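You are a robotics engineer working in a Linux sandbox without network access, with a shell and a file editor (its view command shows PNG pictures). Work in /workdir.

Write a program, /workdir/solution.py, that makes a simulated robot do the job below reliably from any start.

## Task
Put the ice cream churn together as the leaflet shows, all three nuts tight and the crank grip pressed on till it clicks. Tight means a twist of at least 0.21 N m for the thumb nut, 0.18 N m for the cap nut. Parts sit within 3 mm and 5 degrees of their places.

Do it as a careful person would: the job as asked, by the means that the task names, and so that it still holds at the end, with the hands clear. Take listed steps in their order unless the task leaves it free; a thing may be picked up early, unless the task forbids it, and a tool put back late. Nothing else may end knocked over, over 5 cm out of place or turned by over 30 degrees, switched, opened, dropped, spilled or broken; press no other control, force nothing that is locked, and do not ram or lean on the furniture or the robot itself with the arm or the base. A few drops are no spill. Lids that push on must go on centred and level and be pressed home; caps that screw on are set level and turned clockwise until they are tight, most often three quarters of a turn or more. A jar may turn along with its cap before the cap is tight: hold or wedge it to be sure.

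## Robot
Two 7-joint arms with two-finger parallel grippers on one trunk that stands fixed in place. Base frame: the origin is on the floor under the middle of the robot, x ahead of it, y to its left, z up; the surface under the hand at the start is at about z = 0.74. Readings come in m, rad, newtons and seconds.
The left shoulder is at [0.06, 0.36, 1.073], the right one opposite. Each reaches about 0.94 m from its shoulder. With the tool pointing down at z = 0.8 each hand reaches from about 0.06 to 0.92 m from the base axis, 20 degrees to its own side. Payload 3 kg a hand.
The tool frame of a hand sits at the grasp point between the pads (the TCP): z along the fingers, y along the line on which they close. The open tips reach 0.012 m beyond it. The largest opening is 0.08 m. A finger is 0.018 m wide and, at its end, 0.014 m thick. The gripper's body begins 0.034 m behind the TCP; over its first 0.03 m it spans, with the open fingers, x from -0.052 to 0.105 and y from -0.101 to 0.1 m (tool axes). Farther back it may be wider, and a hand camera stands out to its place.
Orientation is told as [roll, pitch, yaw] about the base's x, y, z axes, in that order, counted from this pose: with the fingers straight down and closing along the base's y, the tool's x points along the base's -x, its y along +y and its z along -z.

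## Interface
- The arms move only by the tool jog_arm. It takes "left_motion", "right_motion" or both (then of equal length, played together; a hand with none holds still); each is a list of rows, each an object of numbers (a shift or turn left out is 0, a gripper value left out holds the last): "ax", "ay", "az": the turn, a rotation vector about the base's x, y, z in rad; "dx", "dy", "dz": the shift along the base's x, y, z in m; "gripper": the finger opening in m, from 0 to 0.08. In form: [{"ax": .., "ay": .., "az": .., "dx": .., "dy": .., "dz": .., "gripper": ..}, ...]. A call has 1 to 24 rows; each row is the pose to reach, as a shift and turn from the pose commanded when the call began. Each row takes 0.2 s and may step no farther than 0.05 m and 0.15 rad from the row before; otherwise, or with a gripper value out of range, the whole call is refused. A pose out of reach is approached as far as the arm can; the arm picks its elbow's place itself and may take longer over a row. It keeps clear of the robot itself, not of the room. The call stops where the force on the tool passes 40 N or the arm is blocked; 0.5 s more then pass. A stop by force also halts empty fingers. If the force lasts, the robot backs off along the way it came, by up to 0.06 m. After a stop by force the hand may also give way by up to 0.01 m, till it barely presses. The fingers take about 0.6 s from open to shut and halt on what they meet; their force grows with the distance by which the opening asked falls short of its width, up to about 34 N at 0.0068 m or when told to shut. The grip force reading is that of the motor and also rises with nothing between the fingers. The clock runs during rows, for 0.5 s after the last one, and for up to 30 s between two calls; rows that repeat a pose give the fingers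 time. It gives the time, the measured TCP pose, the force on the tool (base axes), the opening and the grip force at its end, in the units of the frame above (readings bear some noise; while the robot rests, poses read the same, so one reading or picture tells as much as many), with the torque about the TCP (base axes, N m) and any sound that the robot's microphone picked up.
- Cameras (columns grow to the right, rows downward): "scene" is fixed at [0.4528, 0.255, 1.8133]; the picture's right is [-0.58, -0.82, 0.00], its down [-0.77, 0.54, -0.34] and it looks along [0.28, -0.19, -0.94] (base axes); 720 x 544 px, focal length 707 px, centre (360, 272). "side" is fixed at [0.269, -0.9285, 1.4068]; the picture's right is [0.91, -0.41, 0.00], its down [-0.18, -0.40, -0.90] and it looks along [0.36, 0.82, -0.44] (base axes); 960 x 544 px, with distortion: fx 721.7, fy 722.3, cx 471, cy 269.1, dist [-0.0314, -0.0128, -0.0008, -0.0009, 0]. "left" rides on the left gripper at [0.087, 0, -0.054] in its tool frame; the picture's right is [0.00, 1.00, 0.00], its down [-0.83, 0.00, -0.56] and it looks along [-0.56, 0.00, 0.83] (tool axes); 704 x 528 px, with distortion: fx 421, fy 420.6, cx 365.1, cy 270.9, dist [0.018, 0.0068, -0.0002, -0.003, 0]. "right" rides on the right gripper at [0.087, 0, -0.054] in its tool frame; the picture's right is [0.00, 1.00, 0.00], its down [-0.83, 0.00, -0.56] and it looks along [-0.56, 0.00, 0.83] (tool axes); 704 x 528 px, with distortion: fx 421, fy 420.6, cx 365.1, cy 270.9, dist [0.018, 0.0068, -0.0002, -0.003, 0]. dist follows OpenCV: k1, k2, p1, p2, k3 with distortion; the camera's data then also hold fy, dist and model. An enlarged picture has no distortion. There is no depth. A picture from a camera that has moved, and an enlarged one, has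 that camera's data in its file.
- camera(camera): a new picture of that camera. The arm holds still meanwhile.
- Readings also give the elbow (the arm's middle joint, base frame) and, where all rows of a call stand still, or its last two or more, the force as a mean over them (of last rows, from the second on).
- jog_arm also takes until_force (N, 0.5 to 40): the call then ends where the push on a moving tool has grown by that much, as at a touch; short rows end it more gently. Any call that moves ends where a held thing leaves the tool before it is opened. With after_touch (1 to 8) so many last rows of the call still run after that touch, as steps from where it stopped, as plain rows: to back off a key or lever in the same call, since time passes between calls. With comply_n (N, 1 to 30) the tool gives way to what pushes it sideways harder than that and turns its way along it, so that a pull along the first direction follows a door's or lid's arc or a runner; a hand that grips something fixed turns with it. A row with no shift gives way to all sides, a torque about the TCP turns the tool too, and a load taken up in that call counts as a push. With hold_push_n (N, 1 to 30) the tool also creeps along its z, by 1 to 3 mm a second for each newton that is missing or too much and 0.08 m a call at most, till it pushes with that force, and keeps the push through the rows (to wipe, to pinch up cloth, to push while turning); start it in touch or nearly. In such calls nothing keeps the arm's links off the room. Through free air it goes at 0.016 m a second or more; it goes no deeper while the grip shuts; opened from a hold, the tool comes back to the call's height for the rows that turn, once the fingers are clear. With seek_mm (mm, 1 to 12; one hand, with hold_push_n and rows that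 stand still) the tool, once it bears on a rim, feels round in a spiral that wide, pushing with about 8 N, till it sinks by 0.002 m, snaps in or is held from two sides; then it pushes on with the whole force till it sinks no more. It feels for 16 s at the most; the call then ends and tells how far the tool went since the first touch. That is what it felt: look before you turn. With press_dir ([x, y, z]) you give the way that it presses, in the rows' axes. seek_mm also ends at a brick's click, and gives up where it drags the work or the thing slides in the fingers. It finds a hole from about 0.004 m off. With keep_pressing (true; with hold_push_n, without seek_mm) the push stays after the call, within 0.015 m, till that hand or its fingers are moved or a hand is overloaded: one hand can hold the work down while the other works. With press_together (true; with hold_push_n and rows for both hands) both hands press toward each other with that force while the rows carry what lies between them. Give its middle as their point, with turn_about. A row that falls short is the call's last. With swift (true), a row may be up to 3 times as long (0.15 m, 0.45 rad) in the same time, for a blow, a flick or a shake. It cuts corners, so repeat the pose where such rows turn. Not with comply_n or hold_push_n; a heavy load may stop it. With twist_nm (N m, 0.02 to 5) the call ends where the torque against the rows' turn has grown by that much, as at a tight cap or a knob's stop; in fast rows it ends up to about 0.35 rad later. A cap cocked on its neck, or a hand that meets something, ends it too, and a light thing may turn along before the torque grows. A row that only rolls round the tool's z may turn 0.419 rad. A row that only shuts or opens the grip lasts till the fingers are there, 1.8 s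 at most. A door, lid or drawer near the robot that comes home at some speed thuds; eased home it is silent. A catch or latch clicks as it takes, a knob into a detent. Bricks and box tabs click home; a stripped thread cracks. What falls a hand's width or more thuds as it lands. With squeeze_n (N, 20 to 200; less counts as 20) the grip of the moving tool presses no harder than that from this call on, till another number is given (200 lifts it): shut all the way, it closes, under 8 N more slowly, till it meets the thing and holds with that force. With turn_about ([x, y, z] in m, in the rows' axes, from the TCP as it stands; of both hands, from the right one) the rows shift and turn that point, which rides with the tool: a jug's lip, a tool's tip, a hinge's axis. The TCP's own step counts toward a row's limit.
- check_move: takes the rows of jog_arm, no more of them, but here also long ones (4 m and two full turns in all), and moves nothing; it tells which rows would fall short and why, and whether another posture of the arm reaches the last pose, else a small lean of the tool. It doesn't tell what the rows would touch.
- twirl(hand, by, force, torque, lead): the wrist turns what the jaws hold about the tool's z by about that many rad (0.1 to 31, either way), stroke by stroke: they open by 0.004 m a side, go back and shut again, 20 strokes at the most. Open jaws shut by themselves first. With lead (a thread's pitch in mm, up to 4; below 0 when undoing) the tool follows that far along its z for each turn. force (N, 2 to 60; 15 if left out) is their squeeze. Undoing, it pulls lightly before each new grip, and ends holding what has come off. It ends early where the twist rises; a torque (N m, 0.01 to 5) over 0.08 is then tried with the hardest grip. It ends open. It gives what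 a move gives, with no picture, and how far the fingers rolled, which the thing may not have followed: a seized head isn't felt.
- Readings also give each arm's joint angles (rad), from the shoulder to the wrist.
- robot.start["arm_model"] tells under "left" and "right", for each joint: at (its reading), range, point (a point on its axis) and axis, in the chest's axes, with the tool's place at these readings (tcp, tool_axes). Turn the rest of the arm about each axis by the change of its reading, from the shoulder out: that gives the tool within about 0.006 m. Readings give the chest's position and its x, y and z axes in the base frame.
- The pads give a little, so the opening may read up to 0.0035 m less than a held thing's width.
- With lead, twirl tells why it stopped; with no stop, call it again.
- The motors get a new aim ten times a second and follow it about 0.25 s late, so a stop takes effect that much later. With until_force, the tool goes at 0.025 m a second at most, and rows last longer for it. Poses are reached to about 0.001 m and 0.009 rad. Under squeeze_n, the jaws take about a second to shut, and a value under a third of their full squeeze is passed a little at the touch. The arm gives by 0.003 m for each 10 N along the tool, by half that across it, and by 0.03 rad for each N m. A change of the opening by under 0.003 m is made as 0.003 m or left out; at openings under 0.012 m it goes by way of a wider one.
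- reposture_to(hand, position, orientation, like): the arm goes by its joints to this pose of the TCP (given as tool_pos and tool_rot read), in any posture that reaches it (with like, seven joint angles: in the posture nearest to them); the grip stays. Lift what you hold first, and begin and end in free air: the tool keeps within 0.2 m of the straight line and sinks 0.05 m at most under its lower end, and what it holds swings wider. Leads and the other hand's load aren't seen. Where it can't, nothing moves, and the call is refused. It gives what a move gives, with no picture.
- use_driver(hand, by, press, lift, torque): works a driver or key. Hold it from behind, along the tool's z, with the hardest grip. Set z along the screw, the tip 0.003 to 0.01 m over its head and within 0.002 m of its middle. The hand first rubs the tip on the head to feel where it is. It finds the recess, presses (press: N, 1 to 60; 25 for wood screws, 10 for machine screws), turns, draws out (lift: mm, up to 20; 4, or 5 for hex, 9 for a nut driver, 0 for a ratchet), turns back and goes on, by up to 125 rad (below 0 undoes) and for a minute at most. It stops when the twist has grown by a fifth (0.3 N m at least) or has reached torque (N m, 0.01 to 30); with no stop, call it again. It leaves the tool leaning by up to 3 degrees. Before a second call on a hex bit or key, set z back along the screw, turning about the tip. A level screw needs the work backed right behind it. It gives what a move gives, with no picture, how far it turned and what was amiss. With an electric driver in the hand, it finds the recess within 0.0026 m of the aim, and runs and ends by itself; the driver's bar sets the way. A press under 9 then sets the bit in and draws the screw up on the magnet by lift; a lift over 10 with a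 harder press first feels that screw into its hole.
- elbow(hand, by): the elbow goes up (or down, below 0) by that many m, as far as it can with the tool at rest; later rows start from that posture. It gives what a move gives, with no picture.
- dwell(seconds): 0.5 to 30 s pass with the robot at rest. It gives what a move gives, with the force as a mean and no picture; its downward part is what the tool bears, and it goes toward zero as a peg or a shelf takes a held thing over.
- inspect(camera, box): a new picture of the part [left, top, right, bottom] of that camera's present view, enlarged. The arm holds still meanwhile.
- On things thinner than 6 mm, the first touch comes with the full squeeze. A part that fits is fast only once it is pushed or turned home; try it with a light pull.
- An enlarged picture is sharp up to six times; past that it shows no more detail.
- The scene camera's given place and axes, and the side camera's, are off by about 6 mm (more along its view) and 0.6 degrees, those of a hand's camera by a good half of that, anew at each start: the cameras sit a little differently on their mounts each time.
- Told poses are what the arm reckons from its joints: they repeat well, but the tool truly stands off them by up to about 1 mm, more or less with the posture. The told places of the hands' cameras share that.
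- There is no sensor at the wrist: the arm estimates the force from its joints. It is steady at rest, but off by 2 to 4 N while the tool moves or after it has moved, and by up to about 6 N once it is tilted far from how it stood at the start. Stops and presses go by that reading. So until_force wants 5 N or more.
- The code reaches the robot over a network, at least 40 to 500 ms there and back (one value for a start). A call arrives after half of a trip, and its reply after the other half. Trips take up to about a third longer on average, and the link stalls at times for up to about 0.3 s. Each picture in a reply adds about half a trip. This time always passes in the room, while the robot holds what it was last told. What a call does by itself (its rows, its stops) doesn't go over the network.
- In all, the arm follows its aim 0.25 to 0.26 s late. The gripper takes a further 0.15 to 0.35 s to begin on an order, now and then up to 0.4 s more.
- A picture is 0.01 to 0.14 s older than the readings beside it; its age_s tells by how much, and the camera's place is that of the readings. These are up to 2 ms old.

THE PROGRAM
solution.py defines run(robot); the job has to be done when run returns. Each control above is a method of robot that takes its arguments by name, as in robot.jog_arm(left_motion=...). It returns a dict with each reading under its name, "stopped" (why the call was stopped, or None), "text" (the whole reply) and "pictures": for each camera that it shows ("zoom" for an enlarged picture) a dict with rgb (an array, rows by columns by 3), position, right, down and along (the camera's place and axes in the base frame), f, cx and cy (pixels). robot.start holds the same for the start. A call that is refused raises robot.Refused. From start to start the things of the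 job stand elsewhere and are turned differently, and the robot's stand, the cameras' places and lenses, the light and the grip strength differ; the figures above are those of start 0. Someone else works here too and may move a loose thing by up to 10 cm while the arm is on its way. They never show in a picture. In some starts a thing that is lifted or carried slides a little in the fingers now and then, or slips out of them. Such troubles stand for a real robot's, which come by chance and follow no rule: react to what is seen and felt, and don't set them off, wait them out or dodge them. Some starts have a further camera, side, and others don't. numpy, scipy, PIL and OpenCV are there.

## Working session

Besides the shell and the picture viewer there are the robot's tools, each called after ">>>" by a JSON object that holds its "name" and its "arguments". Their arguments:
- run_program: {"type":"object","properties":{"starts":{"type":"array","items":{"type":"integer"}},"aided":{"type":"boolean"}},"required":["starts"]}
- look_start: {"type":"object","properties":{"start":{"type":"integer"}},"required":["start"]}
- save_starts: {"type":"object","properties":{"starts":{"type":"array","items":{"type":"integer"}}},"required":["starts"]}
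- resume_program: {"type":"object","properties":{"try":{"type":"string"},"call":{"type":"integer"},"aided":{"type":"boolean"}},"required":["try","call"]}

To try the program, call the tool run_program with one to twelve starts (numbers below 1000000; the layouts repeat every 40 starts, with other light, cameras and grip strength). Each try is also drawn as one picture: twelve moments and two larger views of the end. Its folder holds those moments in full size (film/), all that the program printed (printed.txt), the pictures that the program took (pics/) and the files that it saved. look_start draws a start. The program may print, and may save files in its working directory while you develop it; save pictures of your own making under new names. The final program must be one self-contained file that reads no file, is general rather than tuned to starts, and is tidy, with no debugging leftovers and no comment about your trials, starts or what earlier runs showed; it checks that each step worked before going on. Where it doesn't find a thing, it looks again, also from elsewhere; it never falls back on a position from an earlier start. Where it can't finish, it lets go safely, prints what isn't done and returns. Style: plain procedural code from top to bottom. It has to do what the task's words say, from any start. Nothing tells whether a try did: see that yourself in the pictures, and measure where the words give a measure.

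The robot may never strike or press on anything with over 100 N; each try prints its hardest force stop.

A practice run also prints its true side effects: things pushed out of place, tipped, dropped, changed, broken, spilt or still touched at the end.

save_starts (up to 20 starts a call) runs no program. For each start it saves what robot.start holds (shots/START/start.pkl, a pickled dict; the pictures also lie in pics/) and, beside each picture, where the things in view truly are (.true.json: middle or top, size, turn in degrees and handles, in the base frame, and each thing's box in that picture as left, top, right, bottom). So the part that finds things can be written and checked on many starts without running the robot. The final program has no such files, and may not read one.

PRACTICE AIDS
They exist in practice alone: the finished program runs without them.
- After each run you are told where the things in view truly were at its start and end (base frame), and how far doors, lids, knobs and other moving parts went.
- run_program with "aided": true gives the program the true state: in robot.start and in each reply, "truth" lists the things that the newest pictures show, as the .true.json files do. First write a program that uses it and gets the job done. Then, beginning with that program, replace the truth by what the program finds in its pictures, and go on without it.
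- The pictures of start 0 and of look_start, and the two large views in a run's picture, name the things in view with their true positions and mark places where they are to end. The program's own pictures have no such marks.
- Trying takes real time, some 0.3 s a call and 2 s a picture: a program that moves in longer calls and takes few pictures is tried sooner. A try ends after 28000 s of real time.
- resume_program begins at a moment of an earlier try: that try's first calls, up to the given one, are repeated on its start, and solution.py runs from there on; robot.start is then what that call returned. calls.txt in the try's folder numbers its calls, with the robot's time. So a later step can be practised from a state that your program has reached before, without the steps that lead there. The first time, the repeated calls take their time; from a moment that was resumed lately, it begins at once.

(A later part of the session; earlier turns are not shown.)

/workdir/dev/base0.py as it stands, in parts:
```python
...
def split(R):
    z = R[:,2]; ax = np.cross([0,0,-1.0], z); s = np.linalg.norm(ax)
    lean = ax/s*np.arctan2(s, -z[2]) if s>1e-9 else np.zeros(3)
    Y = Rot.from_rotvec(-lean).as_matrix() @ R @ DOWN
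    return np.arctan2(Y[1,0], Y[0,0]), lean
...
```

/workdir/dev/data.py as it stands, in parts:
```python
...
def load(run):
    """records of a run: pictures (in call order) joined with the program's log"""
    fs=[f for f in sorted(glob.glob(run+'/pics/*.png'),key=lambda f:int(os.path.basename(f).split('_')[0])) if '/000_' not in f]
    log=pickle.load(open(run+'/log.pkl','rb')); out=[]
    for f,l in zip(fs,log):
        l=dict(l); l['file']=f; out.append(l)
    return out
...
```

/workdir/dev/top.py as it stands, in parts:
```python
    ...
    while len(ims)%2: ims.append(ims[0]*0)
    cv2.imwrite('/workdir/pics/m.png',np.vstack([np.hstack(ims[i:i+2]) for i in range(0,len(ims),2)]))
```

>>> {"name": "run_program", "arguments": {"starts": [24,25,26,27,28,29,30,31,32,33,34,35]}}

```text
start 24: the program ran to its end; ended at 1979 s after 605 calls; force stops 0; side effects: none; picture: runs/055_start24/film.png
truly, at the start (base frame, m): churn tub middle [0.792, 0.158, 0.821], turned -95.0 degrees; churn canister middle [0.605, 0.27, 0.79], turned -89.0 degrees; dasher middle [0.893, 0.342, 0.82], turned -109.0 degrees; canister lid middle [0.698, 0.506, 0.753], turned -114.0 degrees; churn bridge middle [0.707, -0.001, 0.746], turned -3.0 degrees; churn crank middle [0.803, -0.087, 0.758], turned -68.0 degrees; thumb nut middle [0.61, -0.071, 0.747], turned -103.0 degrees; thumb nut middle [0.68, -0.156, 0.747], turned -55.0 degrees; cap nut middle [0.723, -0.096, 0.75], turned -97.0 degrees; crank grip middle [0.804, -0.212, 0.763], turned -102.0 degrees
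truly, at the end (base frame, m): churn tub middle [0.789, 0.156, 0.821], turned -98.0 degrees; churn canister middle [0.79, 0.156, 0.804], turned -174.0 degrees; dasher middle [0.79, 0.156, 0.834], turned -103.0 degrees; canister lid middle [0.79, 0.155, 0.859], turned -162.0 degrees; churn bridge middle [0.79, 0.156, 0.882], turned -98.0 degrees; churn crank middle [0.763, 0.16, 0.908], turned 171.0 degrees; thumb nut middle [0.802, 0.251, 0.895], turned -100.0 degrees; thumb nut middle [0.776, 0.061, 0.895], turned -53.0 degrees; cap nut middle [0.789, 0.156, 0.911], turned -172.0 degrees; crank grip middle [0.734, 0.165, 0.924], turned 171.0 degrees; jar lid middle [0.676, -0.705, 0.76], turned -90.0 degrees
Setback while trying to tighten the first thumb nut: the first nut slipped out of the fingers
Setback while trying to tighten the first thumb nut: the first nut slipped out of the fingers
The first nut is home and bears a twist of 0.35 N m.
The second nut is home and bears a twist of 0.29 N m.
The cap nut is home and bears a twist of 0.38 N m.
The churn is put together.

start 25: the program ran to its end; ended at 1538 s after 522 calls; force stops 0; side effects: none; picture: runs/055_start25/film.png
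truly, at the start (base frame, m): churn tub middle [0.76, 0.131, 0.821], turned -91.0 degrees; churn canister middle [0.666, 0.336, 0.79], turned -80.0 degrees; dasher middle [0.822, 0.346, 0.82], turned -83.0 degrees; canister lid middle [0.767, 0.499, 0.753], turned -86.0 degrees; churn bridge middle [0.755, -0.036, 0.746], turned -8.0 degrees; churn crank middle [0.837, -0.163, 0.758], turned -113.0 degrees; thumb nut middle [0.587, -0.032, 0.747], turned -110.0 degrees; thumb nut middle [0.618, -0.103, 0.747], turned -80.0 degrees; cap nut middle [0.679, -0.135, 0.75], turned -65.0 degrees; crank grip middle [0.706, -0.218, 0.763], turned -79.0 degrees; dasher stand middle [0.822, 0.346, 0.751], turned -83.0 degrees
truly, at the end (base frame, m): churn tub middle [0.772, 0.158, 0.821], turned -95.0 degrees; churn canister middle [0.773, 0.157, 0.804], turned -9.0 degrees; dasher middle [0.773, 0.157, 0.834], turned -98.0 degrees; canister lid middle [0.773, 0.157, 0.859], turned -150.0 degrees; churn bridge middle [0.773, 0.157, 0.882], turned -95.0 degrees; churn crank middle [0.746, 0.16, 0.908], turned 175.0 degrees; thumb nut middle [0.781, 0.253, 0.895], turned 141.0 degrees; thumb nut middle [0.763, 0.062, 0.895], turned -109.0 degrees; cap nut middle [0.772, 0.158, 0.911], turned 12.0 degrees; crank grip middle [0.717, 0.163, 0.924], turned -171.0 degrees; jar lid middle [0.676, -0.705, 0.76], turned -90.0 degrees
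The first nut is home and bears a twist of 0.30 N m.
The second nut is home and bears a twist of 0.34 N m.
The cap nut is home and bears a twist of 0.32 N m.
The churn is put together.

start 26: the program ran to its end; ended at 1948 s after 654 calls; force stops 0; side effects: none; picture: runs/055_start26/film.png
truly, at the start (base frame, m): churn tub middle [0.716, 0.146, 0.821], turned -80.0 degrees; churn canister middle [0.633, 0.355, 0.79], turned -81.0 degrees; dasher middle [0.861, 0.356, 0.82], turned -79.0 degrees; canister lid middle [0.791, 0.508, 0.753], turned -82.0 degrees; churn bridge middle [0.801, -0.021, 0.746], turned -7.0 degrees; churn crank middle [0.86, -0.171, 0.758], turned -65.0 degrees; thumb nut middle [0.574, -0.108, 0.747], turned -107.0 degrees; thumb nut middle [0.654, -0.135, 0.747], turned -55.0 degrees; cap nut middle [0.753, -0.082, 0.75], turned -91.0 degrees; crank grip middle [0.799, -0.182, 0.763], turned -91.0 degrees
truly, at the end (base frame, m): churn tub middle [0.691, 0.159, 0.821], turned -87.0 degrees; churn canister middle [0.691, 0.159, 0.804], turned -110.0 degrees; dasher middle [0.691, 0.158, 0.834], turned -89.0 degrees; canister lid middle [0.691, 0.158, 0.86], turned -134.0 degrees; churn bridge middle [0.691, 0.159, 0.882], turned 93.0 degrees; churn crank middle [0.664, 0.157, 0.908], turned -177.0 degrees; thumb nut middle [0.695, 0.063, 0.895], turned -118.0 degrees; thumb nut middle [0.686, 0.255, 0.895], turned -56.0 degrees; cap nut middle [0.69, 0.158, 0.911], turned -152.0 degrees; crank grip middle [0.635, 0.155, 0.923], turned -168.0 degrees; jar lid middle [0.676, -0.705, 0.76], turned -90.0 degrees
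Setback while trying to press on the lid: the lid slipped out of the fingers
The first nut is home and bears a twist of 0.31 N m.
The second nut is home and bears a twist of 0.37 N m.
The cap nut is home and bears a twist of 0.34 N m.
The churn is put together.

start 27: the program ran to its end; ended at 1841 s after 580 calls; force stops 0; side effects: none; picture: runs/055_start27/film.png
truly, at the start (base frame, m): churn tub middle [0.717, 0.134, 0.821], turned -82.0 degrees; churn canister middle [0.61, 0.348, 0.79], turned -97.0 degrees; dasher middle [0.772, 0.356, 0.82], turned -106.0 degrees; canister lid middle [0.716, 0.484, 0.753], turned -84.0 degrees; churn bridge middle [0.767, -0.034, 0.746], turned -4.0 degrees; churn crank middle [0.805, -0.141, 0.758], turned -71.0 degrees; thumb nut middle [0.581, -0.105, 0.747], turned -86.0 degrees; thumb nut middle [0.635, -0.129, 0.747], turned -101.0 degrees; cap nut middle [0.743, -0.112, 0.75], turned -90.0 degrees; crank grip middle [0.692, -0.121, 0.763], turned -60.0 degrees; dasher stand middle [0.772, 0.356, 0.751], turned -106.0 degrees
truly, at the end (base frame, m): churn tub middle [0.684, 0.143, 0.821], turned -88.0 degrees; churn canister middle [0.684, 0.142, 0.804], turned 158.0 degrees; dasher middle [0.684, 0.142, 0.834], turned -91.0 degrees; canister lid middle [0.684, 0.142, 0.859], turned -142.0 degrees; churn bridge middle [0.684, 0.142, 0.882], turned 92.0 degrees; churn crank middle [0.657, 0.142, 0.908], turned -179.0 degrees; thumb nut middle [0.686, 0.047, 0.895], turned 177.0 degrees; thumb nut middle [0.681, 0.238, 0.895], turned -174.0 degrees; cap nut middle [0.683, 0.142, 0.911], turned -35.0 degrees; crank grip middle [0.628, 0.141, 0.924], turned -138.0 degrees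; dasher stand middle [0.772, 0.356, 0.751], turned -106.0 degrees; jar lid middle [0.676, -0.705, 0.76], turned -90.0 degrees
The first nut is home and bears a twist of 0.48 N m.
The second nut is home and bears a twist of 0.39 N m.
The cap nut is home and bears a twist of 0.33 N m.
The churn is put together.

start 28: the program ran to its end; ended at 1595 s after 544 calls; force stops 0; side effects: none; picture: runs/055_start28/film.png
truly, at the start (base frame, m): churn tub middle [0.764, 0.129, 0.821], turned -95.0 degrees; churn canister middle [0.621, 0.318, 0.79], turned -103.0 degrees; dasher middle [0.799, 0.323, 0.82], turned -92.0 degrees; canister lid middle [0.685, 0.497, 0.753], turned -97.0 degrees; churn bridge middle [0.706, -0.039, 0.746], turned -7.0 degrees; churn crank middle [0.885, -0.086, 0.758], turned -61.0 degrees; thumb nut middle [0.642, -0.117, 0.747], turned -112.0 degrees; thumb nut middle [0.693, -0.145, 0.747], turned -81.0 degrees; cap nut middle [0.766, -0.116, 0.75], turned -104.0 degrees; crank grip middle [0.824, -0.205, 0.763], turned -107.0 degrees; dasher stand middle [0.799, 0.323, 0.751], turned -92.0 degrees; churn leaflet middle [0.995, 0.214, 0.873], turned -96.0 degrees
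truly, at the end (base frame, m): churn tub middle [0.762, 0.127, 0.821], turned -96.0 degrees; churn canister middle [0.763, 0.127, 0.804], turned 174.0 degrees; dasher middle [0.763, 0.127, 0.834], turned -97.0 degrees; canister lid middle [0.763, 0.127, 0.859], turned -166.0 degrees; churn bridge middle [0.763, 0.127, 0.882], turned -96.0 degrees; churn crank middle [0.736, 0.13, 0.908], turned 174.0 degrees; thumb nut middle [0.753, 0.031, 0.895], turned -179.0 degrees; thumb nut middle [0.772, 0.222, 0.895], turned -99.0 degrees; cap nut middle [0.762, 0.127, 0.911], turned -40.0 degrees; crank grip middle [0.707, 0.133, 0.923], turned -140.0 degrees; dasher stand middle [0.799, 0.323, 0.751], turned -92.0 degrees; jar lid middle [0.676, -0.705, 0.76], turned -90.0 degrees
The first nut is home and bears a twist of 0.36 N m.
The second nut is home and bears a twist of 0.43 N m.
Setback while trying to tighten the cap nut: the cap nut slipped out of the fingers
The cap nut is home and bears a twist of 0.32 N m.
Setback while trying to press on the grip: the grip slipped out of the fingers
The churn is put together.

start 29: the program ran to its end; ended at 1156 s after 289 calls; force stops 0; side effects: none; picture: runs/055_start29/film.png
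truly, at the start (base frame, m): churn tub middle [0.791, 0.14, 0.821], turned -76.0 degrees; churn canister middle [0.639, 0.347, 0.79], turned -99.0 degrees; dasher middle [0.774, 0.36, 0.82], turned -85.0 degrees; canister lid middle [0.748, 0.48, 0.753], turned -94.0 degrees; churn bridge middle [0.8, -0.031, 0.746], turned 0.0 degrees; churn crank middle [0.799, -0.163, 0.758], turned -71.0 degrees; thumb nut middle [0.631, -0.099, 0.747], turned -112.0 degrees; thumb nut middle [0.676, -0.19, 0.747], turned -85.0 degrees; cap nut middle [0.724, -0.143, 0.75], turned -101.0 degrees; crank grip middle [0.73, -0.215, 0.763], turned -85.0 degrees; dasher stand middle [0.774, 0.36, 0.751], turned -85.0 degrees
truly, at the end (base frame, m): churn tub middle [0.755, 0.173, 0.821], turned -80.0 degrees; churn canister middle [0.755, 0.173, 0.804], turned 151.0 degrees; dasher middle [0.755, 0.173, 0.834], turned -79.0 degrees; canister lid middle [0.755, 0.173, 0.859], turned -158.0 degrees; churn bridge middle [0.755, 0.173, 0.882], turned -80.0 degrees; churn crank middle [0.799, -0.163, 0.758], turned -71.0 degrees; thumb nut middle [0.738, 0.268, 0.895], turned -126.0 degrees; thumb nut middle [0.771, 0.078, 0.895], turned 8.0 degrees; cap nut middle [0.724, -0.143, 0.75], turned -101.0 degrees; crank grip middle [0.73, -0.215, 0.763], turned -85.0 degrees; dasher stand middle [0.773, 0.36, 0.751], turned -85.0 degrees; churn leaflet middle [1.047, 0.23, 0.873], turned -84.0 degrees; jar lid middle [0.676, -0.705, 0.76], turned -90.0 degrees
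The first nut is home and bears a twist of 0.41 N m.
Setback while trying to tighten the second thumb nut: the second nut does not run home
Setback while trying to tighten the second thumb nut: the left arm did not get where it was sent (out of reach)
Setback while trying to tighten the second thumb nut: the left arm did not get where it was sent (out of reach)
Setback while trying to tighten the second thumb nut: the left arm did not get where it was sent (out of reach)
Setback while trying to tighten the second thumb nut: the left arm did not get where it was sent (out of reach)
Setback while trying to tighten the second thumb nut: the left arm did not get where it was sent (out of reach)
Setback while clearing the hands: the left arm did not get where it was sent (out of reach)
Setback while clearing the hands: the left arm did not get where it was sent (out of reach)
Not done: tighten the second thumb nut; put on the crank; tighten the cap nut; press on the grip; set the crank square

start 30: the program ran to its end; ended at 2000 s after 687 calls; force stops 0; side effects: ch grip on the floor; picture: runs/055_start30/film.png
truly, at the start (base frame, m): churn tub middle [0.768, 0.151, 0.821], turned -99.0 degrees; churn canister middle [0.639, 0.347, 0.79], turned -101.0 degrees; dasher middle [0.846, 0.352, 0.82], turned -109.0 degrees; canister lid middle [0.742, 0.487, 0.753], turned -85.0 degrees; churn bridge middle [0.7, -0.038, 0.746], turned -6.0 degrees; churn crank middle [0.83, -0.154, 0.758], turned -63.0 degrees; thumb nut middle [0.614, 0.02, 0.747], turned -96.0 degrees; thumb nut middle [0.649, -0.118, 0.747], turned -56.0 degrees; cap nut middle [0.704, -0.099, 0.75], turned -119.0 degrees; crank grip middle [0.668, -0.211, 0.763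], turned -59.0 degrees; dasher stand middle [0.846, 0.352, 0.751], turned -109.0 degrees
truly, at the end (base frame, m): churn tub middle [0.767, 0.149, 0.821], turned -101.0 degrees; churn canister middle [0.768, 0.149, 0.804], turned -174.0 degrees; dasher middle [0.768, 0.149, 0.834], turned -72.0 degrees; canister lid middle [0.768, 0.149, 0.859], turned -131.0 degrees; churn bridge middle [0.768, 0.15, 0.882], turned -100.0 degrees; churn crank middle [0.742, 0.141, 0.908], turned -161.0 degrees; thumb nut middle [0.75, 0.055, 0.895], turned -179.0 degrees; thumb nut middle [0.785, 0.244, 0.895], turned -104.0 degrees; cap nut middle [0.767, 0.149, 0.911], turned -143.0 degrees; crank grip middle [0.371, 0.935, 0.012], turned 168.0 degrees; jar lid middle [0.676, -0.705, 0.76], turned -90.0 degrees
The first nut is home and bears a twist of 0.37 N m.
The second nut is home and bears a twist of 0.42 N m.
Setback while trying to put on the crank: the crank slipped out of the fingers
The cap nut is home and bears a twist of 0.33 N m.
Setback while trying to press on the grip: the grip slipped out of the fingers
Setback while trying to press on the grip: the grip is nowhere to be seen
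Setback while trying to press on the grip: the grip is nowhere to be seen
Setback while trying to press on the grip: the grip is nowhere to be seen
Setback while trying to press on the grip: the grip is nowhere to be seen
Setback while trying to press on the grip: the grip is nowhere to be seen
Not done: press on the grip; set the crank square

start 31: the program ran to its end; ended at 1090 s after 407 calls; force stops 0; side effects: none; picture: runs/055_start31/film.png
truly, at the start (base frame, m): churn tub middle [0.752, 0.153, 0.821], turned -105.0 degrees; churn canister middle [0.612, 0.362, 0.79], turned -95.0 degrees; dasher middle [0.754, 0.351, 0.82], turned -87.0 degrees; canister lid middle [0.75, 0.482, 0.753], turned -65.0 degrees; churn bridge middle [0.803, -0.049, 0.746], turned -3.0 degrees; churn crank middle [0.923, -0.131, 0.758], turned -69.0 degrees; thumb nut middle [0.644, -0.052, 0.747], turned -75.0 degrees; thumb nut middle [0.694, -0.226, 0.747], turned -84.0 degrees; cap nut middle [0.765, -0.115, 0.75], turned -109.0 degrees; crank grip middle [0.64, -0.145, 0.763], turned -57.0 degrees
truly, at the end (base frame, m): churn tub middle [0.752, 0.152, 0.821], turned -107.0 degrees; churn canister middle [0.752, 0.152, 0.804], turned -177.0 degrees; dasher middle [0.752, 0.152, 0.834], turned -106.0 degrees; canister lid middle [0.752, 0.152, 0.859], turned -109.0 degrees; churn bridge middle [0.753, 0.152, 0.882], turned 73.0 degrees; churn crank middle [0.923, -0.131, 0.758], turned -69.0 degrees; thumb nut middle [0.725, 0.06, 0.895], turned -64.0 degrees; thumb nut middle [0.779, 0.244, 0.895], turned -148.0 degrees; cap nut middle [0.765, -0.115, 0.75], turned -109.0 degrees; crank grip middle [0.64, -0.145, 0.763],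 turned -57.0 degrees; dasher stand middle [0.754, 0.351, 0.751], turned -87.0 degrees; jar lid middle [0.676, -0.705, 0.76], turned -90.0 degrees
Setback while trying to seat the canister: the canister slipped out of the fingers
Setback while trying to press on the lid: the lid slipped out of the fingers
Setback while trying to lay on the bridge: the bridge slipped out of the fingers
The first nut is home and bears a twist of 0.44 N m.
The second nut is home and bears a twist of 0.39 N m.
Setback while trying to put on the crank: neither hand can get at the crank
Setback while trying to put on the crank: neither hand can get at the crank
Setback while trying to put on the crank: neither hand can get at the crank
Setback while trying to put on the crank: neither hand can get at the crank
Setback while trying to put on the crank: neither hand can get at the crank
Setback while trying to put on the crank: neither hand can get at the crank
Not done: put on the crank; tighten the cap nut; press on the grip; set the crank square

start 32: the program ran to its end; ended at 1663 s after 570 calls; force stops 0; side effects: none; picture: runs/055_start32/film.png
truly, at the start (base frame, m): churn tub middle [0.744, 0.144, 0.821], turned -71.0 degrees; churn canister middle [0.608, 0.34, 0.79], turned -94.0 degrees; dasher middle [0.782, 0.356, 0.82], turned -96.0 degrees; canister lid middle [0.815, 0.485, 0.753], turned -90.0 degrees; churn bridge middle [0.738, -0.044, 0.746], turned 1.0 degrees; churn crank middle [0.88, -0.142, 0.758], turned -109.0 degrees; thumb nut middle [0.685, -0.105, 0.747], turned -109.0 degrees; thumb nut middle [0.62, -0.102, 0.747], turned -121.0 degrees; cap nut middle [0.779, -0.13, 0.75], turned -117.0 degrees; crank grip middle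 [0.625, -0.176, 0.763], turned -52.0 degrees; dasher stand middle [0.782, 0.356, 0.751], turned -96.0 degrees
truly, at the end (base frame, m): churn tub middle [0.747, 0.155, 0.821], turned -68.0 degrees; churn canister middle [0.748, 0.156, 0.804], turned 152.0 degrees; dasher middle [0.748, 0.155, 0.834], turned -69.0 degrees; canister lid middle [0.748, 0.156, 0.859], turned -159.0 degrees; churn bridge middle [0.748, 0.156, 0.882], turned 112.0 degrees; churn crank middle [0.722, 0.146, 0.908], turned -159.0 degrees; thumb nut middle [0.782, 0.066, 0.895], turned -58.0 degrees; thumb nut middle [0.712, 0.245, 0.895], turned -101.0 degrees; cap nut middle [0.747, 0.155, 0.911], turned -159.0 degrees; crank grip middle [0.694, 0.136, 0.923], turned -148.0 degrees; dasher stand middle [0.782, 0.356, 0.751], turned -96.0 degrees; jar lid middle [0.676, -0.705, 0.76], turned -90.0 degrees
Setback while trying to seat the canister: the canister could not be made out from close by
The first nut is home and bears a twist of 0.39 N m.
The second nut is home and bears a twist of 0.34 N m.
The cap nut is home and bears a twist of 0.35 N m.
The churn is put together.

start 33: the program ran to its end; ended at 1604 s after 563 calls; force stops 0; side effects: none; picture: runs/055_start33/film.png
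truly, at the start (base frame, m): churn tub middle [0.763, 0.163, 0.821], turned -84.0 degrees; churn canister middle [0.605, 0.328, 0.79], turned -88.0 degrees; dasher middle [0.845, 0.366, 0.82], turned -78.0 degrees; canister lid middle [0.741, 0.516, 0.753], turned -53.0 degrees; churn bridge middle [0.671, -0.022, 0.746], turned 7.0 degrees; churn crank middle [0.847, -0.073, 0.758], turned -75.0 degrees; thumb nut middle [0.608, -0.098, 0.747], turned -60.0 degrees; thumb nut middle [0.76, -0.227, 0.747], turned -97.0 degrees; cap nut middle [0.74, -0.143, 0.75], turned -94.0 degrees; crank grip middle [0.649, -0.164, 0.763], turned -74.0 degrees
truly, at the end (base frame, m): churn tub middle [0.763, 0.162, 0.821], turned -85.0 degrees; churn canister middle [0.763, 0.162, 0.804], turned -9.0 degrees; dasher middle [0.763, 0.162, 0.834], turned -87.0 degrees; canister lid middle [0.763, 0.162, 0.859], turned -97.0 degrees; churn bridge middle [0.762, 0.162, 0.882], turned -85.0 degrees; churn crank middle [0.735, 0.16, 0.908], turned -175.0 degrees; thumb nut middle [0.771, 0.066, 0.895], turned -57.0 degrees; thumb nut middle [0.755, 0.258, 0.895], turned -102.0 degrees; cap nut middle [0.762, 0.162, 0.911], turned -127.0 degrees; crank grip middle [0.706, 0.158, 0.923], turned -149.0 degrees; jar lid middle [0.676, -0.705, 0.76], turned -90.0 degrees
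Setback while trying to press on the lid: the lid slipped out of the fingers
The first nut is home and bears a twist of 0.34 N m.
Setback while trying to tighten the second thumb nut: the second nut slipped out of the fingers
The second nut is home and bears a twist of 0.30 N m.
The cap nut is home and bears a twist of 0.46 N m.
The churn is put together.

start 34: the program ran to its end; ended at 559 s after 294 calls; force stops 0; side effects: none; picture: runs/055_start34/film.png
truly, at the start (base frame, m): churn tub middle [0.711, 0.146, 0.821], turned -78.0 degrees; churn canister middle [0.61, 0.366, 0.79], turned -78.0 degrees; dasher middle [0.745, 0.359, 0.82], turned -95.0 degrees; canister lid middle [0.821, 0.488, 0.753], turned -84.0 degrees; churn bridge middle [0.797, -0.036, 0.746], turned -6.0 degrees; churn crank middle [0.865, -0.164, 0.758], turned -98.0 degrees; thumb nut middle [0.657, -0.102, 0.747], turned -56.0 degrees; thumb nut middle [0.637, -0.185, 0.747], turned -119.0 degrees; cap nut middle [0.645, -0.045, 0.75], turned -53.0 degrees; crank grip middle [0.756, -0.171, 0.763], turned -65.0 degrees
truly, at the end (base frame, m): churn tub middle [0.702, 0.145, 0.821], turned -83.0 degrees; churn canister middle [0.703, 0.144, 0.804], turned 170.0 degrees; dasher middle [0.703, 0.145, 0.834], turned -82.0 degrees; canister lid middle [0.704, 0.144, 0.859], turned -136.0 degrees; churn bridge middle [0.798, 0.016, 0.746], turned -6.0 degrees; churn crank middle [0.758, -0.244, 0.759], turned -98.0 degrees; thumb nut middle [0.68, -0.159, 0.747], turned -56.0 degrees; thumb nut middle [0.637, -0.185, 0.747], turned -119.0 degrees; cap nut middle [0.599, -0.119, 0.75], turned 27.0 degrees; crank grip middle [0.756, -0.171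, 0.763], turned -65.0 degrees; dasher stand middle [0.745, 0.359, 0.751], turned -95.0 degrees; jar lid middle [0.676, -0.705, 0.76], turned -90.0 degrees
Setback while trying to press on the lid: the lid does not go home
Setback while trying to lay on the bridge: neither hand can get at the bridge
Setback while trying to lay on the bridge: neither hand can get at the bridge
Setback while trying to lay on the bridge: neither hand can get at the bridge
Setback while trying to lay on the bridge: neither hand can get at the bridge
Setback while trying to lay on the bridge: neither hand can get at the bridge
Setback while trying to lay on the bridge: neither hand can get at the bridge
Not done: lay on the bridge; tighten the first thumb nut; tighten the second thumb nut; put on the crank; tighten the cap nut; press on the grip; set the crank square

start 35: the program ran to its end; ended at 1851 s after 744 calls; force stops 3, the hardest at 56 N; side effects: none; picture: runs/055_start35/film.png
truly, at the start (base frame, m): churn tub middle [0.715, 0.147, 0.821], turned -78.0 degrees; churn canister middle [0.674, 0.355, 0.79], turned -89.0 degrees; dasher middle [0.793, 0.332, 0.82], turned -97.0 degrees; canister lid middle [0.805, 0.463, 0.753], turned -102.0 degrees; churn bridge middle [0.766, -0.03, 0.746], turned 9.0 degrees; churn crank middle [0.86, -0.159, 0.758], turned -94.0 degrees; thumb nut middle [0.599, -0.03, 0.747], turned -95.0 degrees; thumb nut middle [0.685, -0.213, 0.747], turned -96.0 degrees; cap nut middle [0.7, -0.115, 0.75], turned -128.0 degrees; crank grip middle [0.629, -0.185, 0.763], turned -80.0 degrees
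truly, at the end (base frame, m): churn tub middle [0.725, 0.165, 0.821], turned -87.0 degrees; churn canister middle [0.726, 0.165, 0.804], turned -85.0 degrees; dasher middle [0.726, 0.165, 0.834], turned -89.0 degrees; canister lid middle [0.726, 0.165, 0.859], turned -170.0 degrees; churn bridge middle [0.726, 0.165, 0.882], turned 93.0 degrees; churn crank middle [0.699, 0.164, 0.908], turned -178.0 degrees; thumb nut middle [0.73, 0.069, 0.895], turned -136.0 degrees; thumb nut middle [0.721, 0.26, 0.895], turned 118.0 degrees; cap nut middle [0.725, 0.165, 0.911], turned 46.0 degrees; crank grip middle [0.67, 0.163, 0.923], turned 141.0 degrees; dasher stand middle [0.793, 0.332, 0.751], turned -97.0 degrees; jar lid middle [0.676, -0.705, 0.76], turned -90.0 degrees
Setback while trying to lay on the bridge: the bridge slipped out of the fingers
The first nut is home and bears a twist of 0.43 N m.
Setback while trying to tighten the second thumb nut: the second nut slipped out of the fingers
The second nut is home and bears a twist of 0.37 N m.
Setback while trying to tighten the cap nut: the cap nut slipped out of the fingers
Setback while trying to tighten the cap nut: the left arm did not get where it was sent (out of reach)
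Setback while trying to tighten the cap nut: the left arm did not get where it was sent (out of reach)
Setback while trying to tighten the cap nut: the cap nut is not between the jaws
The cap nut is home and bears a twist of 0.39 N m.
The churn is put together.
```

```bash
cd /workdir; ls runs/055_start29; sed -n '215,290p' runs/055_start29/calls.txt | cut -c1-160 | paste - - - | column -t | head -40
```

```text
calls.txt
film
film.png
pics
printed.txt
solution.pybash: column: command not found
```

View /workdir/runs/055_start29/film.png

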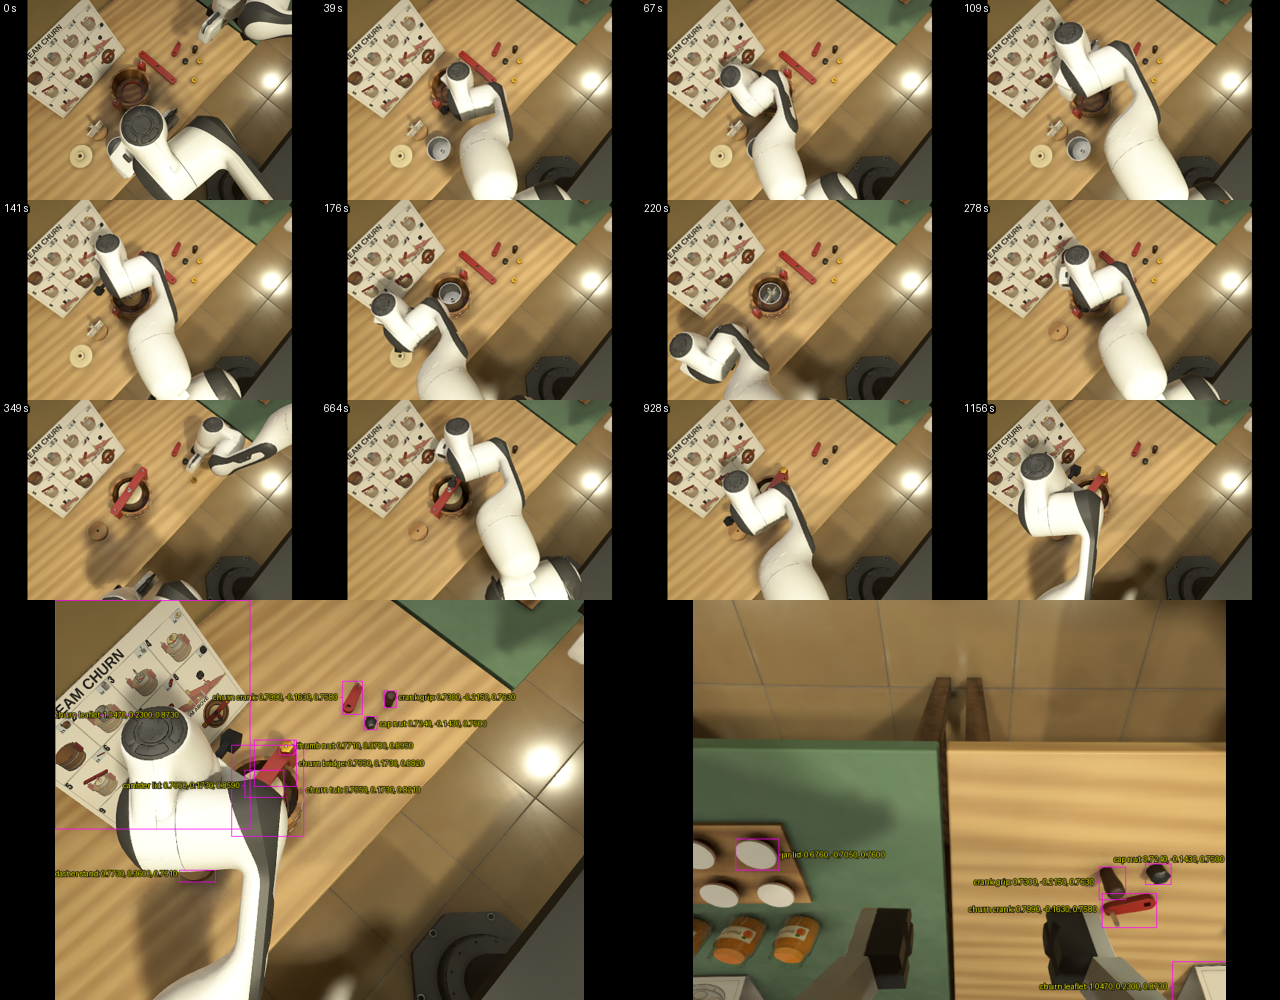

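```bash
cd /workdir; ls -l --time-style=+%H:%M runs/05[2-5]_*/film.png runs/05[2-5]_*/solution.py | awk '{print $6,$7}' | sed 's/runs.//' | paste - - | tr '\t' ' ' | awk '{print $2,$3,"->",$1}' | sed 's/.film.png//' | paste - - -; sed -n '236,290p' runs/055_start29/calls.txt | cut -c1-100 | paste - - - - ; ls runs/055_start29/pics | tail -8; uptime
```

```text
052_start100 07:23 -> 00:00	052_start101 07:23 -> 00:00	052_start90 07:23 -> 00:00
052_start91 07:23 -> 00:00	052_start92 07:23 -> 00:00	052_start93 07:23 -> 00:00
052_start94 07:23 -> 00:00	052_start95 07:23 -> 00:00	052_start96 07:23 -> 00:00
052_start97 07:23 -> 00:00	052_start98 07:23 -> 00:00	052_start99 07:23 -> 00:00
053_start100 09:08 -> 00:00	053_start101 09:08 -> 00:00	054_start101 09:53 -> 00:00
055_start24 10:16 -> 00:00	055_start25 10:16 -> 00:00	055_start26 10:16 -> 00:00
055_start27 10:16 -> 00:00	055_start28 10:16 -> 00:00	055_start29 10:16 -> 00:00
055_start30 10:16 -> 00:00	055_start31 10:16 -> 00:00	055_start32 10:16 -> 00:00
055_start33 10:16 -> 00:00	055_start34 10:16 -> 00:00	055_start35 10:16 -> 00:00
236 675.1 s jog_arm	237 676.8 s jog_arm	238 677.6 s jog_arm	239 681.3 s jog_arm
240 683.0 s jog_arm	241 684.1 s jog_arm	242 685.5 s jog_arm	243 686.6 s jog_arm
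244 686.7 s inspect	245 689.1 s jog_arm	246 689.3 s inspect	247 689.6 s inspect
248 694.4 s jog_arm	249 694.5 s inspect	250 694.7 s inspect	251 695.9 s jog_arm
252 699.3 s jog_arm	253 700.2 s jog_arm	254 701.0 s jog_arm	255 702.0 s jog_arm
256 703.1 s jog_arm	257 704.7 s jog_arm	258 709.4 s jog_arm	259 710.4 s jog_arm
260 710.6 s inspect	261 711.0 s inspect	262 711.3 s inspect	263 712.3 s jog_arm
264 714.5 s jog_arm	265 718.3 s jog_arm	266 720.0 s jog_arm	267 782.9 s twirl
268 783.7 s jog_arm	269 844.9 s twirl	270 845.7 s jog_arm	271 928.3 s twirl
272 929.1 s jog_arm	273 1011.0 s twirl	274 1011.8 s jog_arm	275 1073.5 s twirl
276 1074.3 s jog_arm	277 1143.8 s twirl	278 1144.6 s jog_arm	279 1145.5 s jog_arm
280 1146.7 s jog_arm	281 1147.8 s jog_arm	282 1148.6 s jog_arm	283 1149.8 s jog_arm
284 1151.1 s jog_arm	285 1151.9 s jog_arm	286 1152.8 s jog_arm	287 1153.6 s jog_arm
288 1154.4 s jog_arm	289 1155.7 s jog_arm		
290_zoom.json
290_zoom.png
301_zoom.json
301_zoom.png
302_zoom.json
302_zoom.png
303_zoom.json
303_zoom.png
 14:25:31 up 1 day,  6:44,  0 users,  load average: 0.11, 0.04, 0.01
```

```bash
cd /workdir; for d in runs/052_start90 runs/053_start100 runs/054_start101 runs/055_start{24,29,35}; do stat -c '%n ctime %z birth %w' $d/film.png $d/printed.txt | cut -c1-130; done; stat -c '%n %y' runs/055_start*/ | cut -c1-45 | paste - - -; grep -n 'twirl' runs/055_start2[459]/calls.txt | cut -d: -f1,3 | sed 's/runs.055_//;s/.calls.txt//' | paste - - - - -; grep -h 'twirl' runs/053_start101/printed.txt | cut -c1-200
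```

```text
runs/052_start90/film.png ctime 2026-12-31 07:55:28.776895714 +0000 birth 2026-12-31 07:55:28.776895714 +0000
runs/052_start90/printed.txt ctime 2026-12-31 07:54:57.648894401 +0000 birth 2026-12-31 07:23:04.895309598 +0000
runs/053_start100/film.png ctime 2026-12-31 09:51:24.173189081 +0000 birth 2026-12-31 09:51:24.173189081 +0000
runs/053_start100/printed.txt ctime 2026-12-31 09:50:52.497187745 +0000 birth 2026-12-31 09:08:31.218893184 +0000
runs/054_start101/film.png ctime 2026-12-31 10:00:52.277213042 +0000 birth 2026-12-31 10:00:52.273213042 +0000
runs/054_start101/printed.txt ctime 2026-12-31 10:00:35.721790591 +0000 birth 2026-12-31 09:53:51.566996597 +0000
runs/055_start24/film.png ctime 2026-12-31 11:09:24.657386496 +0000 birth 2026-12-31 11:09:24.657386496 +0000
runs/055_start24/printed.txt ctime 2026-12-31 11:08:42.663693737 +0000 birth 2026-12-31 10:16:57.365253748 +0000
runs/055_start29/film.png ctime 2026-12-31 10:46:11.753327745 +0000 birth 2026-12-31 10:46:11.749436899 +0000
runs/055_start29/printed.txt ctime 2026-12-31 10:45:48.297243874 +0000 birth 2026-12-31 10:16:38.399468381 +0000
runs/055_start35/film.png ctime 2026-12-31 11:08:35.993384443 +0000 birth 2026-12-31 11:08:35.993384443 +0000
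runs/055_start35/printed.txt ctime 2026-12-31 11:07:58.698314761 +0000 birth 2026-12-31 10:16:48.002430269 +0000
runs/055_start24/ 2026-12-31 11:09:24.7053864	runs/055_start25/ 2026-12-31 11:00:08.3893630	runs/055_start26/ 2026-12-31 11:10:06.1733882
runs/055_start27/ 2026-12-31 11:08:11.6773834	runs/055_start28/ 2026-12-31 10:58:00.1813576	runs/055_start29/ 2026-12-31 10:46:11.8573277
runs/055_start30/ 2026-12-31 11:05:19.1013761	runs/055_start31/ 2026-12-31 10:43:13.8253202	runs/055_start32/ 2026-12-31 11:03:59.0413727
runs/055_start33/ 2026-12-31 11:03:00.6773703	runs/055_start34/ 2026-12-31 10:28:33.6812831	runs/055_start35/ 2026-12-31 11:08:36.0573844
start24:303 657.3 s twirl	start24:305 721.9 s twirl	start24:307 792.9 s twirl	start24:309 832.3 s twirl	start24:353 971.4 s twirl
start24:355 1035.9 s twirl	start24:357 1104.1 s twirl	start24:359 1182.1 s twirl	start24:361 1263.3 s twirl	start24:484 1575.2 s twirl
start24:486 1640.1 s twirl	start24:488 1681.9 s twirl	start24:511 1793.2 s twirl	start25:172 396.8 s twirl	start25:174 460.0 s twirl
start25:176 503.5 s twirl	start25:225 643.0 s twirl	start25:227 705.9 s twirl	start25:229 770.6 s twirl	start25:231 836.7 s twirl
start25:383 1165.6 s twirl	start25:385 1229.8 s twirl	start25:387 1276.3 s twirl	start25:410 1339.9 s twirl	start29:221 468.7 s twirl
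start29:223 530.7 s twirl	start29:225 591.7 s twirl	start29:227 663.6 s twirl	start29:267 782.9 s twirl	start29:269 844.9 s twirl
start29:271 928.3 s twirl	start29:273 1011.0 s twirl	start29:275 1073.5 s twirl	start29:277 1143.8 s twirl	
175 t404 twirl first nut (771.4 58.7 906.2) None 
177 t466 twirl first nut (771.1 58.8 903.1) None 
179 t549 twirl first nut (769.1 56.9 903.4) the twist at the wrist rose to the torque asked for 
187 t591 twirl first nut (767.5 56.9 905.9) the twist at the wrist rose to the torque asked for 
233 t728 twirl second nut (756.0 249.3 907.8) None 
235 t790 twirl second nut (756.2 248.9 903.6) None 
237 t834 twirl second nut (755.7 249.0 904.6) the twist at the wrist rose to the torque asked for 
273 t930 twirl second nut (756.2 248.9 905.0) the twist at the wrist rose to the torque asked for 
410 t1250 twirl cap nut (761.0 151.0 922.6) None 
412 t1312 twirl cap nut (760.8 151.1 916.6) None 
414 t1359 twirl cap nut (761.3 150.9 917.0) the twist at the wrist rose to the torque asked for 
438 t1427 twirl cap nut (762.1 150.7 918.4) the twist at the wrist rose to the torque asked for 
```

```bash
cd /workdir; ls runs/055_start29/film runs/055_start35/film | tr '\n' ' '; echo; grep -n 'twirl\|reposture' runs/055_start35/calls.txt | cut -d: -f2 | tr '\n' ';'; echo; awk '$1>=440 && $1<=640{printf "%s %s %s; ", $1,$2,substr($4,1,3)}' runs/055_start35/calls.txt; cat runs/055_start35/pics/$(ls runs/055_start35/pics | grep json | tail -1)
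```

```text
runs/055_start29/film: 00_0s.png 01_39s.png 02_67s.png 03_109s.png 04_141s.png 05_176s.png 06_220s.png 07_278s.png 08_349s.png 09_664s.png 10_928s.png 11_1156s.png  runs/055_start35/film: 00_0s.png 01_56s.png 02_97s.png 03_144s.png 04_206s.png 05_295s.png 06_599s.png 07_868s.png 08_1135s.png 09_1341s.png 10_1621s.png 11_1851s.png 
192 412.5 s twirl;194 476.6 s twirl;196 524.6 s twirl;312 802.9 s twirl;314 868.3 s twirl;316 919.1 s twirl;530 1319.6 s reposture_to;537 1341.1 s twirl;558 1382.6 s twirl;562 1393.1 s reposture_to;592 1444.0 s reposture_to;599 1520.6 s twirl;601 1585.3 s twirl;603 1620.8 s twirl;626 1680.1 s twirl;638 1706.7 s twirl;684 1761.3 s reposture_to;
440 1127.5 jog; 441 1132.1 jog; 442 1135.1 jog; 443 1135.2 ins; 444 1136.5 jog; 445 1139.1 jog; 446 1140.3 jog; 447 1141.5 jog; 448 1143.1 jog; 449 1166.4 jog; 450 1170.6 jog; 451 1170.7 ins; 452 1171.8 ins; 453 1173.9 jog; 454 1177.5 jog; 455 1178.2 jog; 456 1179.0 jog; 457 1179.8 jog; 458 1181.0 jog; 459 1182.5 jog; 460 1186.7 jog; 461 1186.8 ins; 462 1188.2 jog; 463 1190.4 jog; 464 1191.8 jog; 465 1193.0 jog; 466 1194.6 jog; 467 1200.7 jog; 468 1203.0 jog; 469 1207.0 jog; 470 1207.1 ins; 471 1207.5 ins; 472 1208.9 jog; 473 1212.5 jog; 474 1213.2 jog; 475 1214.0 jog; 476 1214.8 jog; 477 1216.0 jog; 478 1217.5 jog; 479 1222.1 jog; 480 1223.2 jog; 481 1227.8 jog; 482 1229.8 jog; 483 1229.8 ins; 484 1231.2 jog; 485 1233.8 jog; 486 1235.3 jog; 487 1236.5 jog; 488 1238.1 jog; 489 1242.7 jog; 490 1243.4 jog; 491 1243.5 ins; 492 1243.7 ins; 493 1245.5 jog; 494 1245.6 ins; 495 1248.7 jog; 496 1248.8 ins; 497 1253.9 jog; 498 1257.5 jog; 499 1257.5 ins; 500 1259.4 ins; 501 1263.8 jog; 502 1266.6 jog; 503 1266.7 ins; 504 1266.9 ins; 505 1273.0 jog; 506 1273.0 ins; 507 1273.6 ins; 508 1275.0 jog; 509 1278.4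 jog; 510 1279.2 jog; 511 1280.0 jog; 512 1280.8 jog; 513 1282.5 jog; 514 1284.0 jog; 515 1288.8 jog; 516 1290.5 jog; 517 1295.2 jog; 518 1299.9 jog; 519 1303.3 jog; 520 1303.4 ins; 521 1303.7 ins; 522 1304.0 ins; 523 1304.9 jog; 524 1307.1 jog; 525 1307.8 jog; 526 1308.6 jog; 527 1309.4 jog; 528 1312.4 jog; 529 1314.3 jog; 530 1319.6 rep; 531 1321.7 jog; 532 1322.9 jog; 533 1326.9 jog; 534 1327.7 jog; 535 1328.4 jog; 536 1329.6 jog; 537 1341.1 twi; 538 1341.9 jog; 539 1343.0 jog; 540 1344.7 jog; 541 1346.6 jog; 542 1350.2 jog; 543 1351.5 jog; 544 1352.9 jog; 545 1353.7 jog; 546 1358.1 jog; 547 1359.2 jog; 548 1360.0 jog; 549 1363.0 jog; 550 1364.6 jog; 551 1367.5 jog; 552 1371.1 jog; 553 1372.3 jog; 554 1373.5 jog; 555 1375.3 jog; 556 1377.5 jog; 557 1378.7 jog; 558 1382.6 twi; 559 1383.8 jog; 560 1385.6 jog; 561 1388.0 jog; 562 1393.1 rep; 563 1394.5 jog; 564 1396.0 jog; 565 1398.0 jog; 566 1400.2 jog; 567 1400.3 ins; 568 1400.5 ins; 569 1402.3 jog; 570 1402.3 ins; 571 1404.2 jog; 572 1407.0 jog; 573 1408.3 jog; 574 1409.9 jog; 575 1411.1 jog; 576 1412.7 jog; 577 1414.5 jog; 578 1414.5 ins; 579 1417.4 jog; 580 1417.5 ins; 581 1422.2 jog; 582 1425.2 jog; 583 1425.3 ins; 584 1428.3 jog; 585 1431.4 jog; 586 1431.5 ins; 587 1431.6 ins; 588 1431.9 ins; 589 1433.6 jog; 590 1436.3 jog; 591 1438.4 jog; 592 1444.0 rep; 593 1446.0 jog; 594 1447.0 jog; 595 1451.2 jog; 596 1451.9 jog; 597 1452.7 jog; 598 1453.9 jog; 599 1520.6 twi; 600 1521.4 jog; 601 1585.3 twi; 602 1586.1 jog; 603 1620.8 twi; 604 1621.6 jog; 605 1622.8 jog; 606 1623.5 jog; 607 1624.7 jog; 608 1629.7 jog; 609 1631.1 jog; 610 1632.0 jog; 611 1633.2 jog; 612 1634.0 jog; 613 1635.2 jog; 614 1636.0 jog; 615 1636.7 jog; 616 1637.5 jog; 617 1638.3 jog; 618 1641.8 jog; 619 1643.2 jog; 620 1646.2 jog; 621 1651.2 jog; 622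 1652.3 jog; 623 1653.5 jog; 624 1658.1 jog; 625 1660.9 jog; 626 1680.1 twi; 627 1680.9 jog; 628 1683.2 jog; 629 1684.4 jog; 630 1685.4 jog; 631 1686.4 jog; 632 1687.4 jog; 633 1688.3 jog; 634 1689.3 jog; 635 1690.3 jog; 636 1691.2 jog; 637 1692.4 jog; 638 1706.7 twi; 639 1707.5 jog; 640 1708.2 jog; {"position": [0.5897, 0.1339, 1.0415], "right": [-0.3394, 0.9406, -0.008], "down": [0.7761, 0.2848, 0.5627], "along": [0.5316, 0.1847, -0.8266], "f": 973.6, "cx": 384.2, "cy": 228.6, "age_s": 0.046}
```

View /workdir/runs/055_start35/film.png

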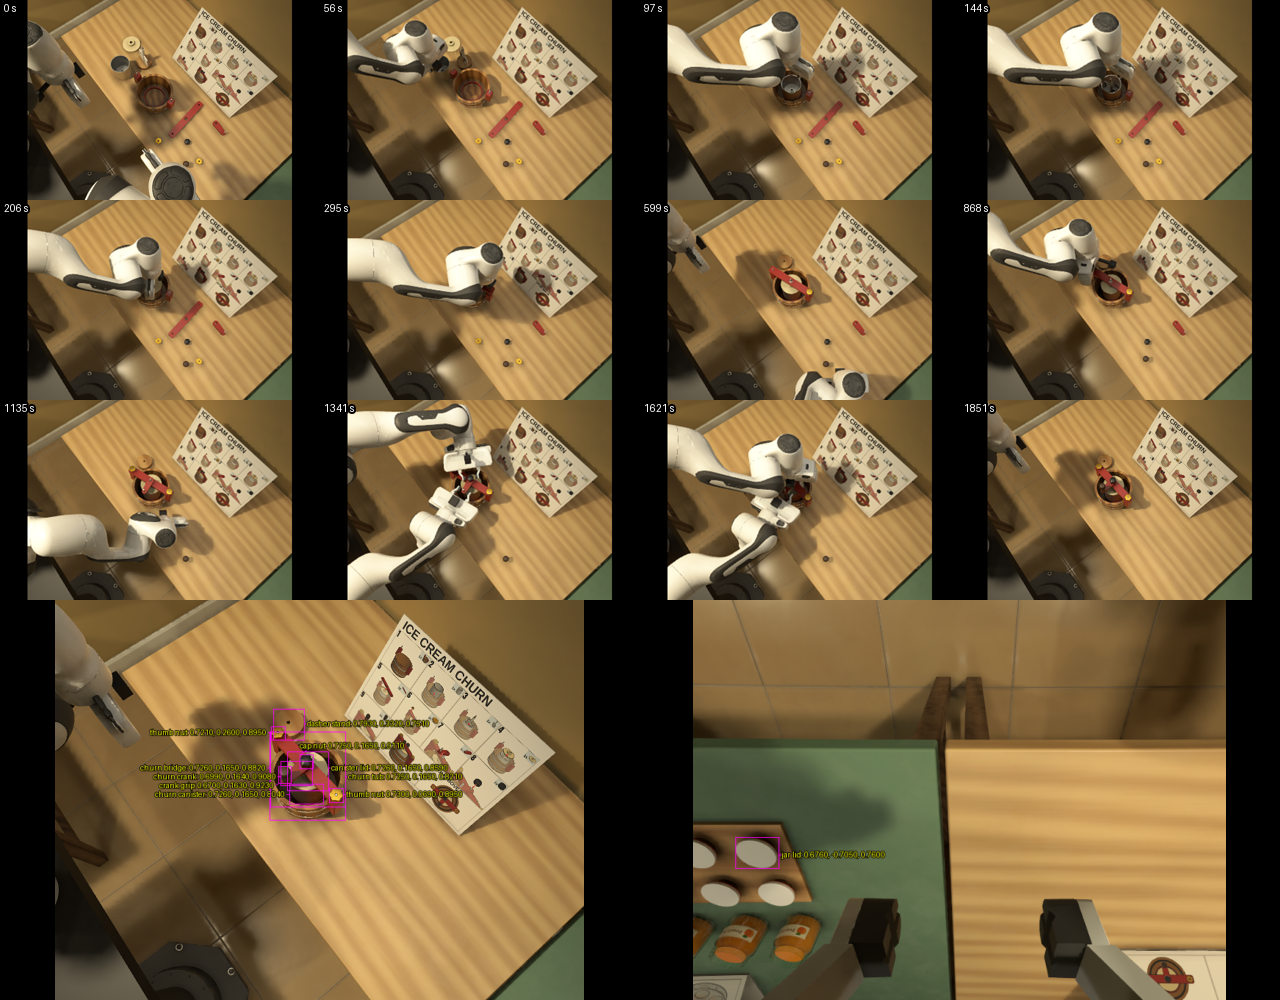

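```bash
cd /workdir; python3 - <<'E'
import cv2,numpy as np,glob,json
a=cv2.imread('runs/055_start35/film/09_1341s.png'); b=cv2.imread('runs/055_start29/film/11_1156s.png'); c=cv2.imread('runs/055_start29/film/10_928s.png')
print(a.shape,b.shape)
calls=[l.split() for l in open('runs/055_start35/calls.txt')]; ins=[int(w[0]) for w in calls if w[3]=='inspect']
fs=sorted(glob.glob('runs/055_start35/pics/*_zoom.png'),key=lambda f:int(f.split('/')[-1].split('_')[0])); print(len(ins),len(fs))
D=dict(zip(ins,fs))
R=lambda im:cv2.resize(im,(480,360),interpolation=cv2.INTER_AREA)
ims=[R(a),R(c),R(b)]
for k in (520,522,567,568,570,580):
    im=R(cv2.imread(D[k])); cv2.putText(im,str(k),(5,20),0,.7,(0,255,255),2); ims.append(im); j=json.load(open(D[k][:-3]+'json')); print(k,j['position'],j['along'])
cv2.imwrite('pics/m.png',np.vstack([np.hstack(ims[i:i+3]) for i in (0,3,6)]))
E
```

```text
(400, 640, 3) (400, 640, 3)
153 153
520 [0.7284, 0.1902, 1.0497] [-0.2296, -0.4453, -0.8654]
522 [0.7285, 0.1903, 1.0499] [-0.2294, -0.4456, -0.8653]
567 [0.6394, 0.1507, 1.0536] [0.5366, 0.1692, -0.8267]
568 [0.6395, 0.1507, 1.0537] [0.5366, 0.1691, -0.8267]
570 [0.5798, 0.1181, 1.0337] [0.5285, 0.1919, -0.8269]
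580 [0.4935, 0.1599, 1.173] [0.5639, -0.0033, -0.8258]
```

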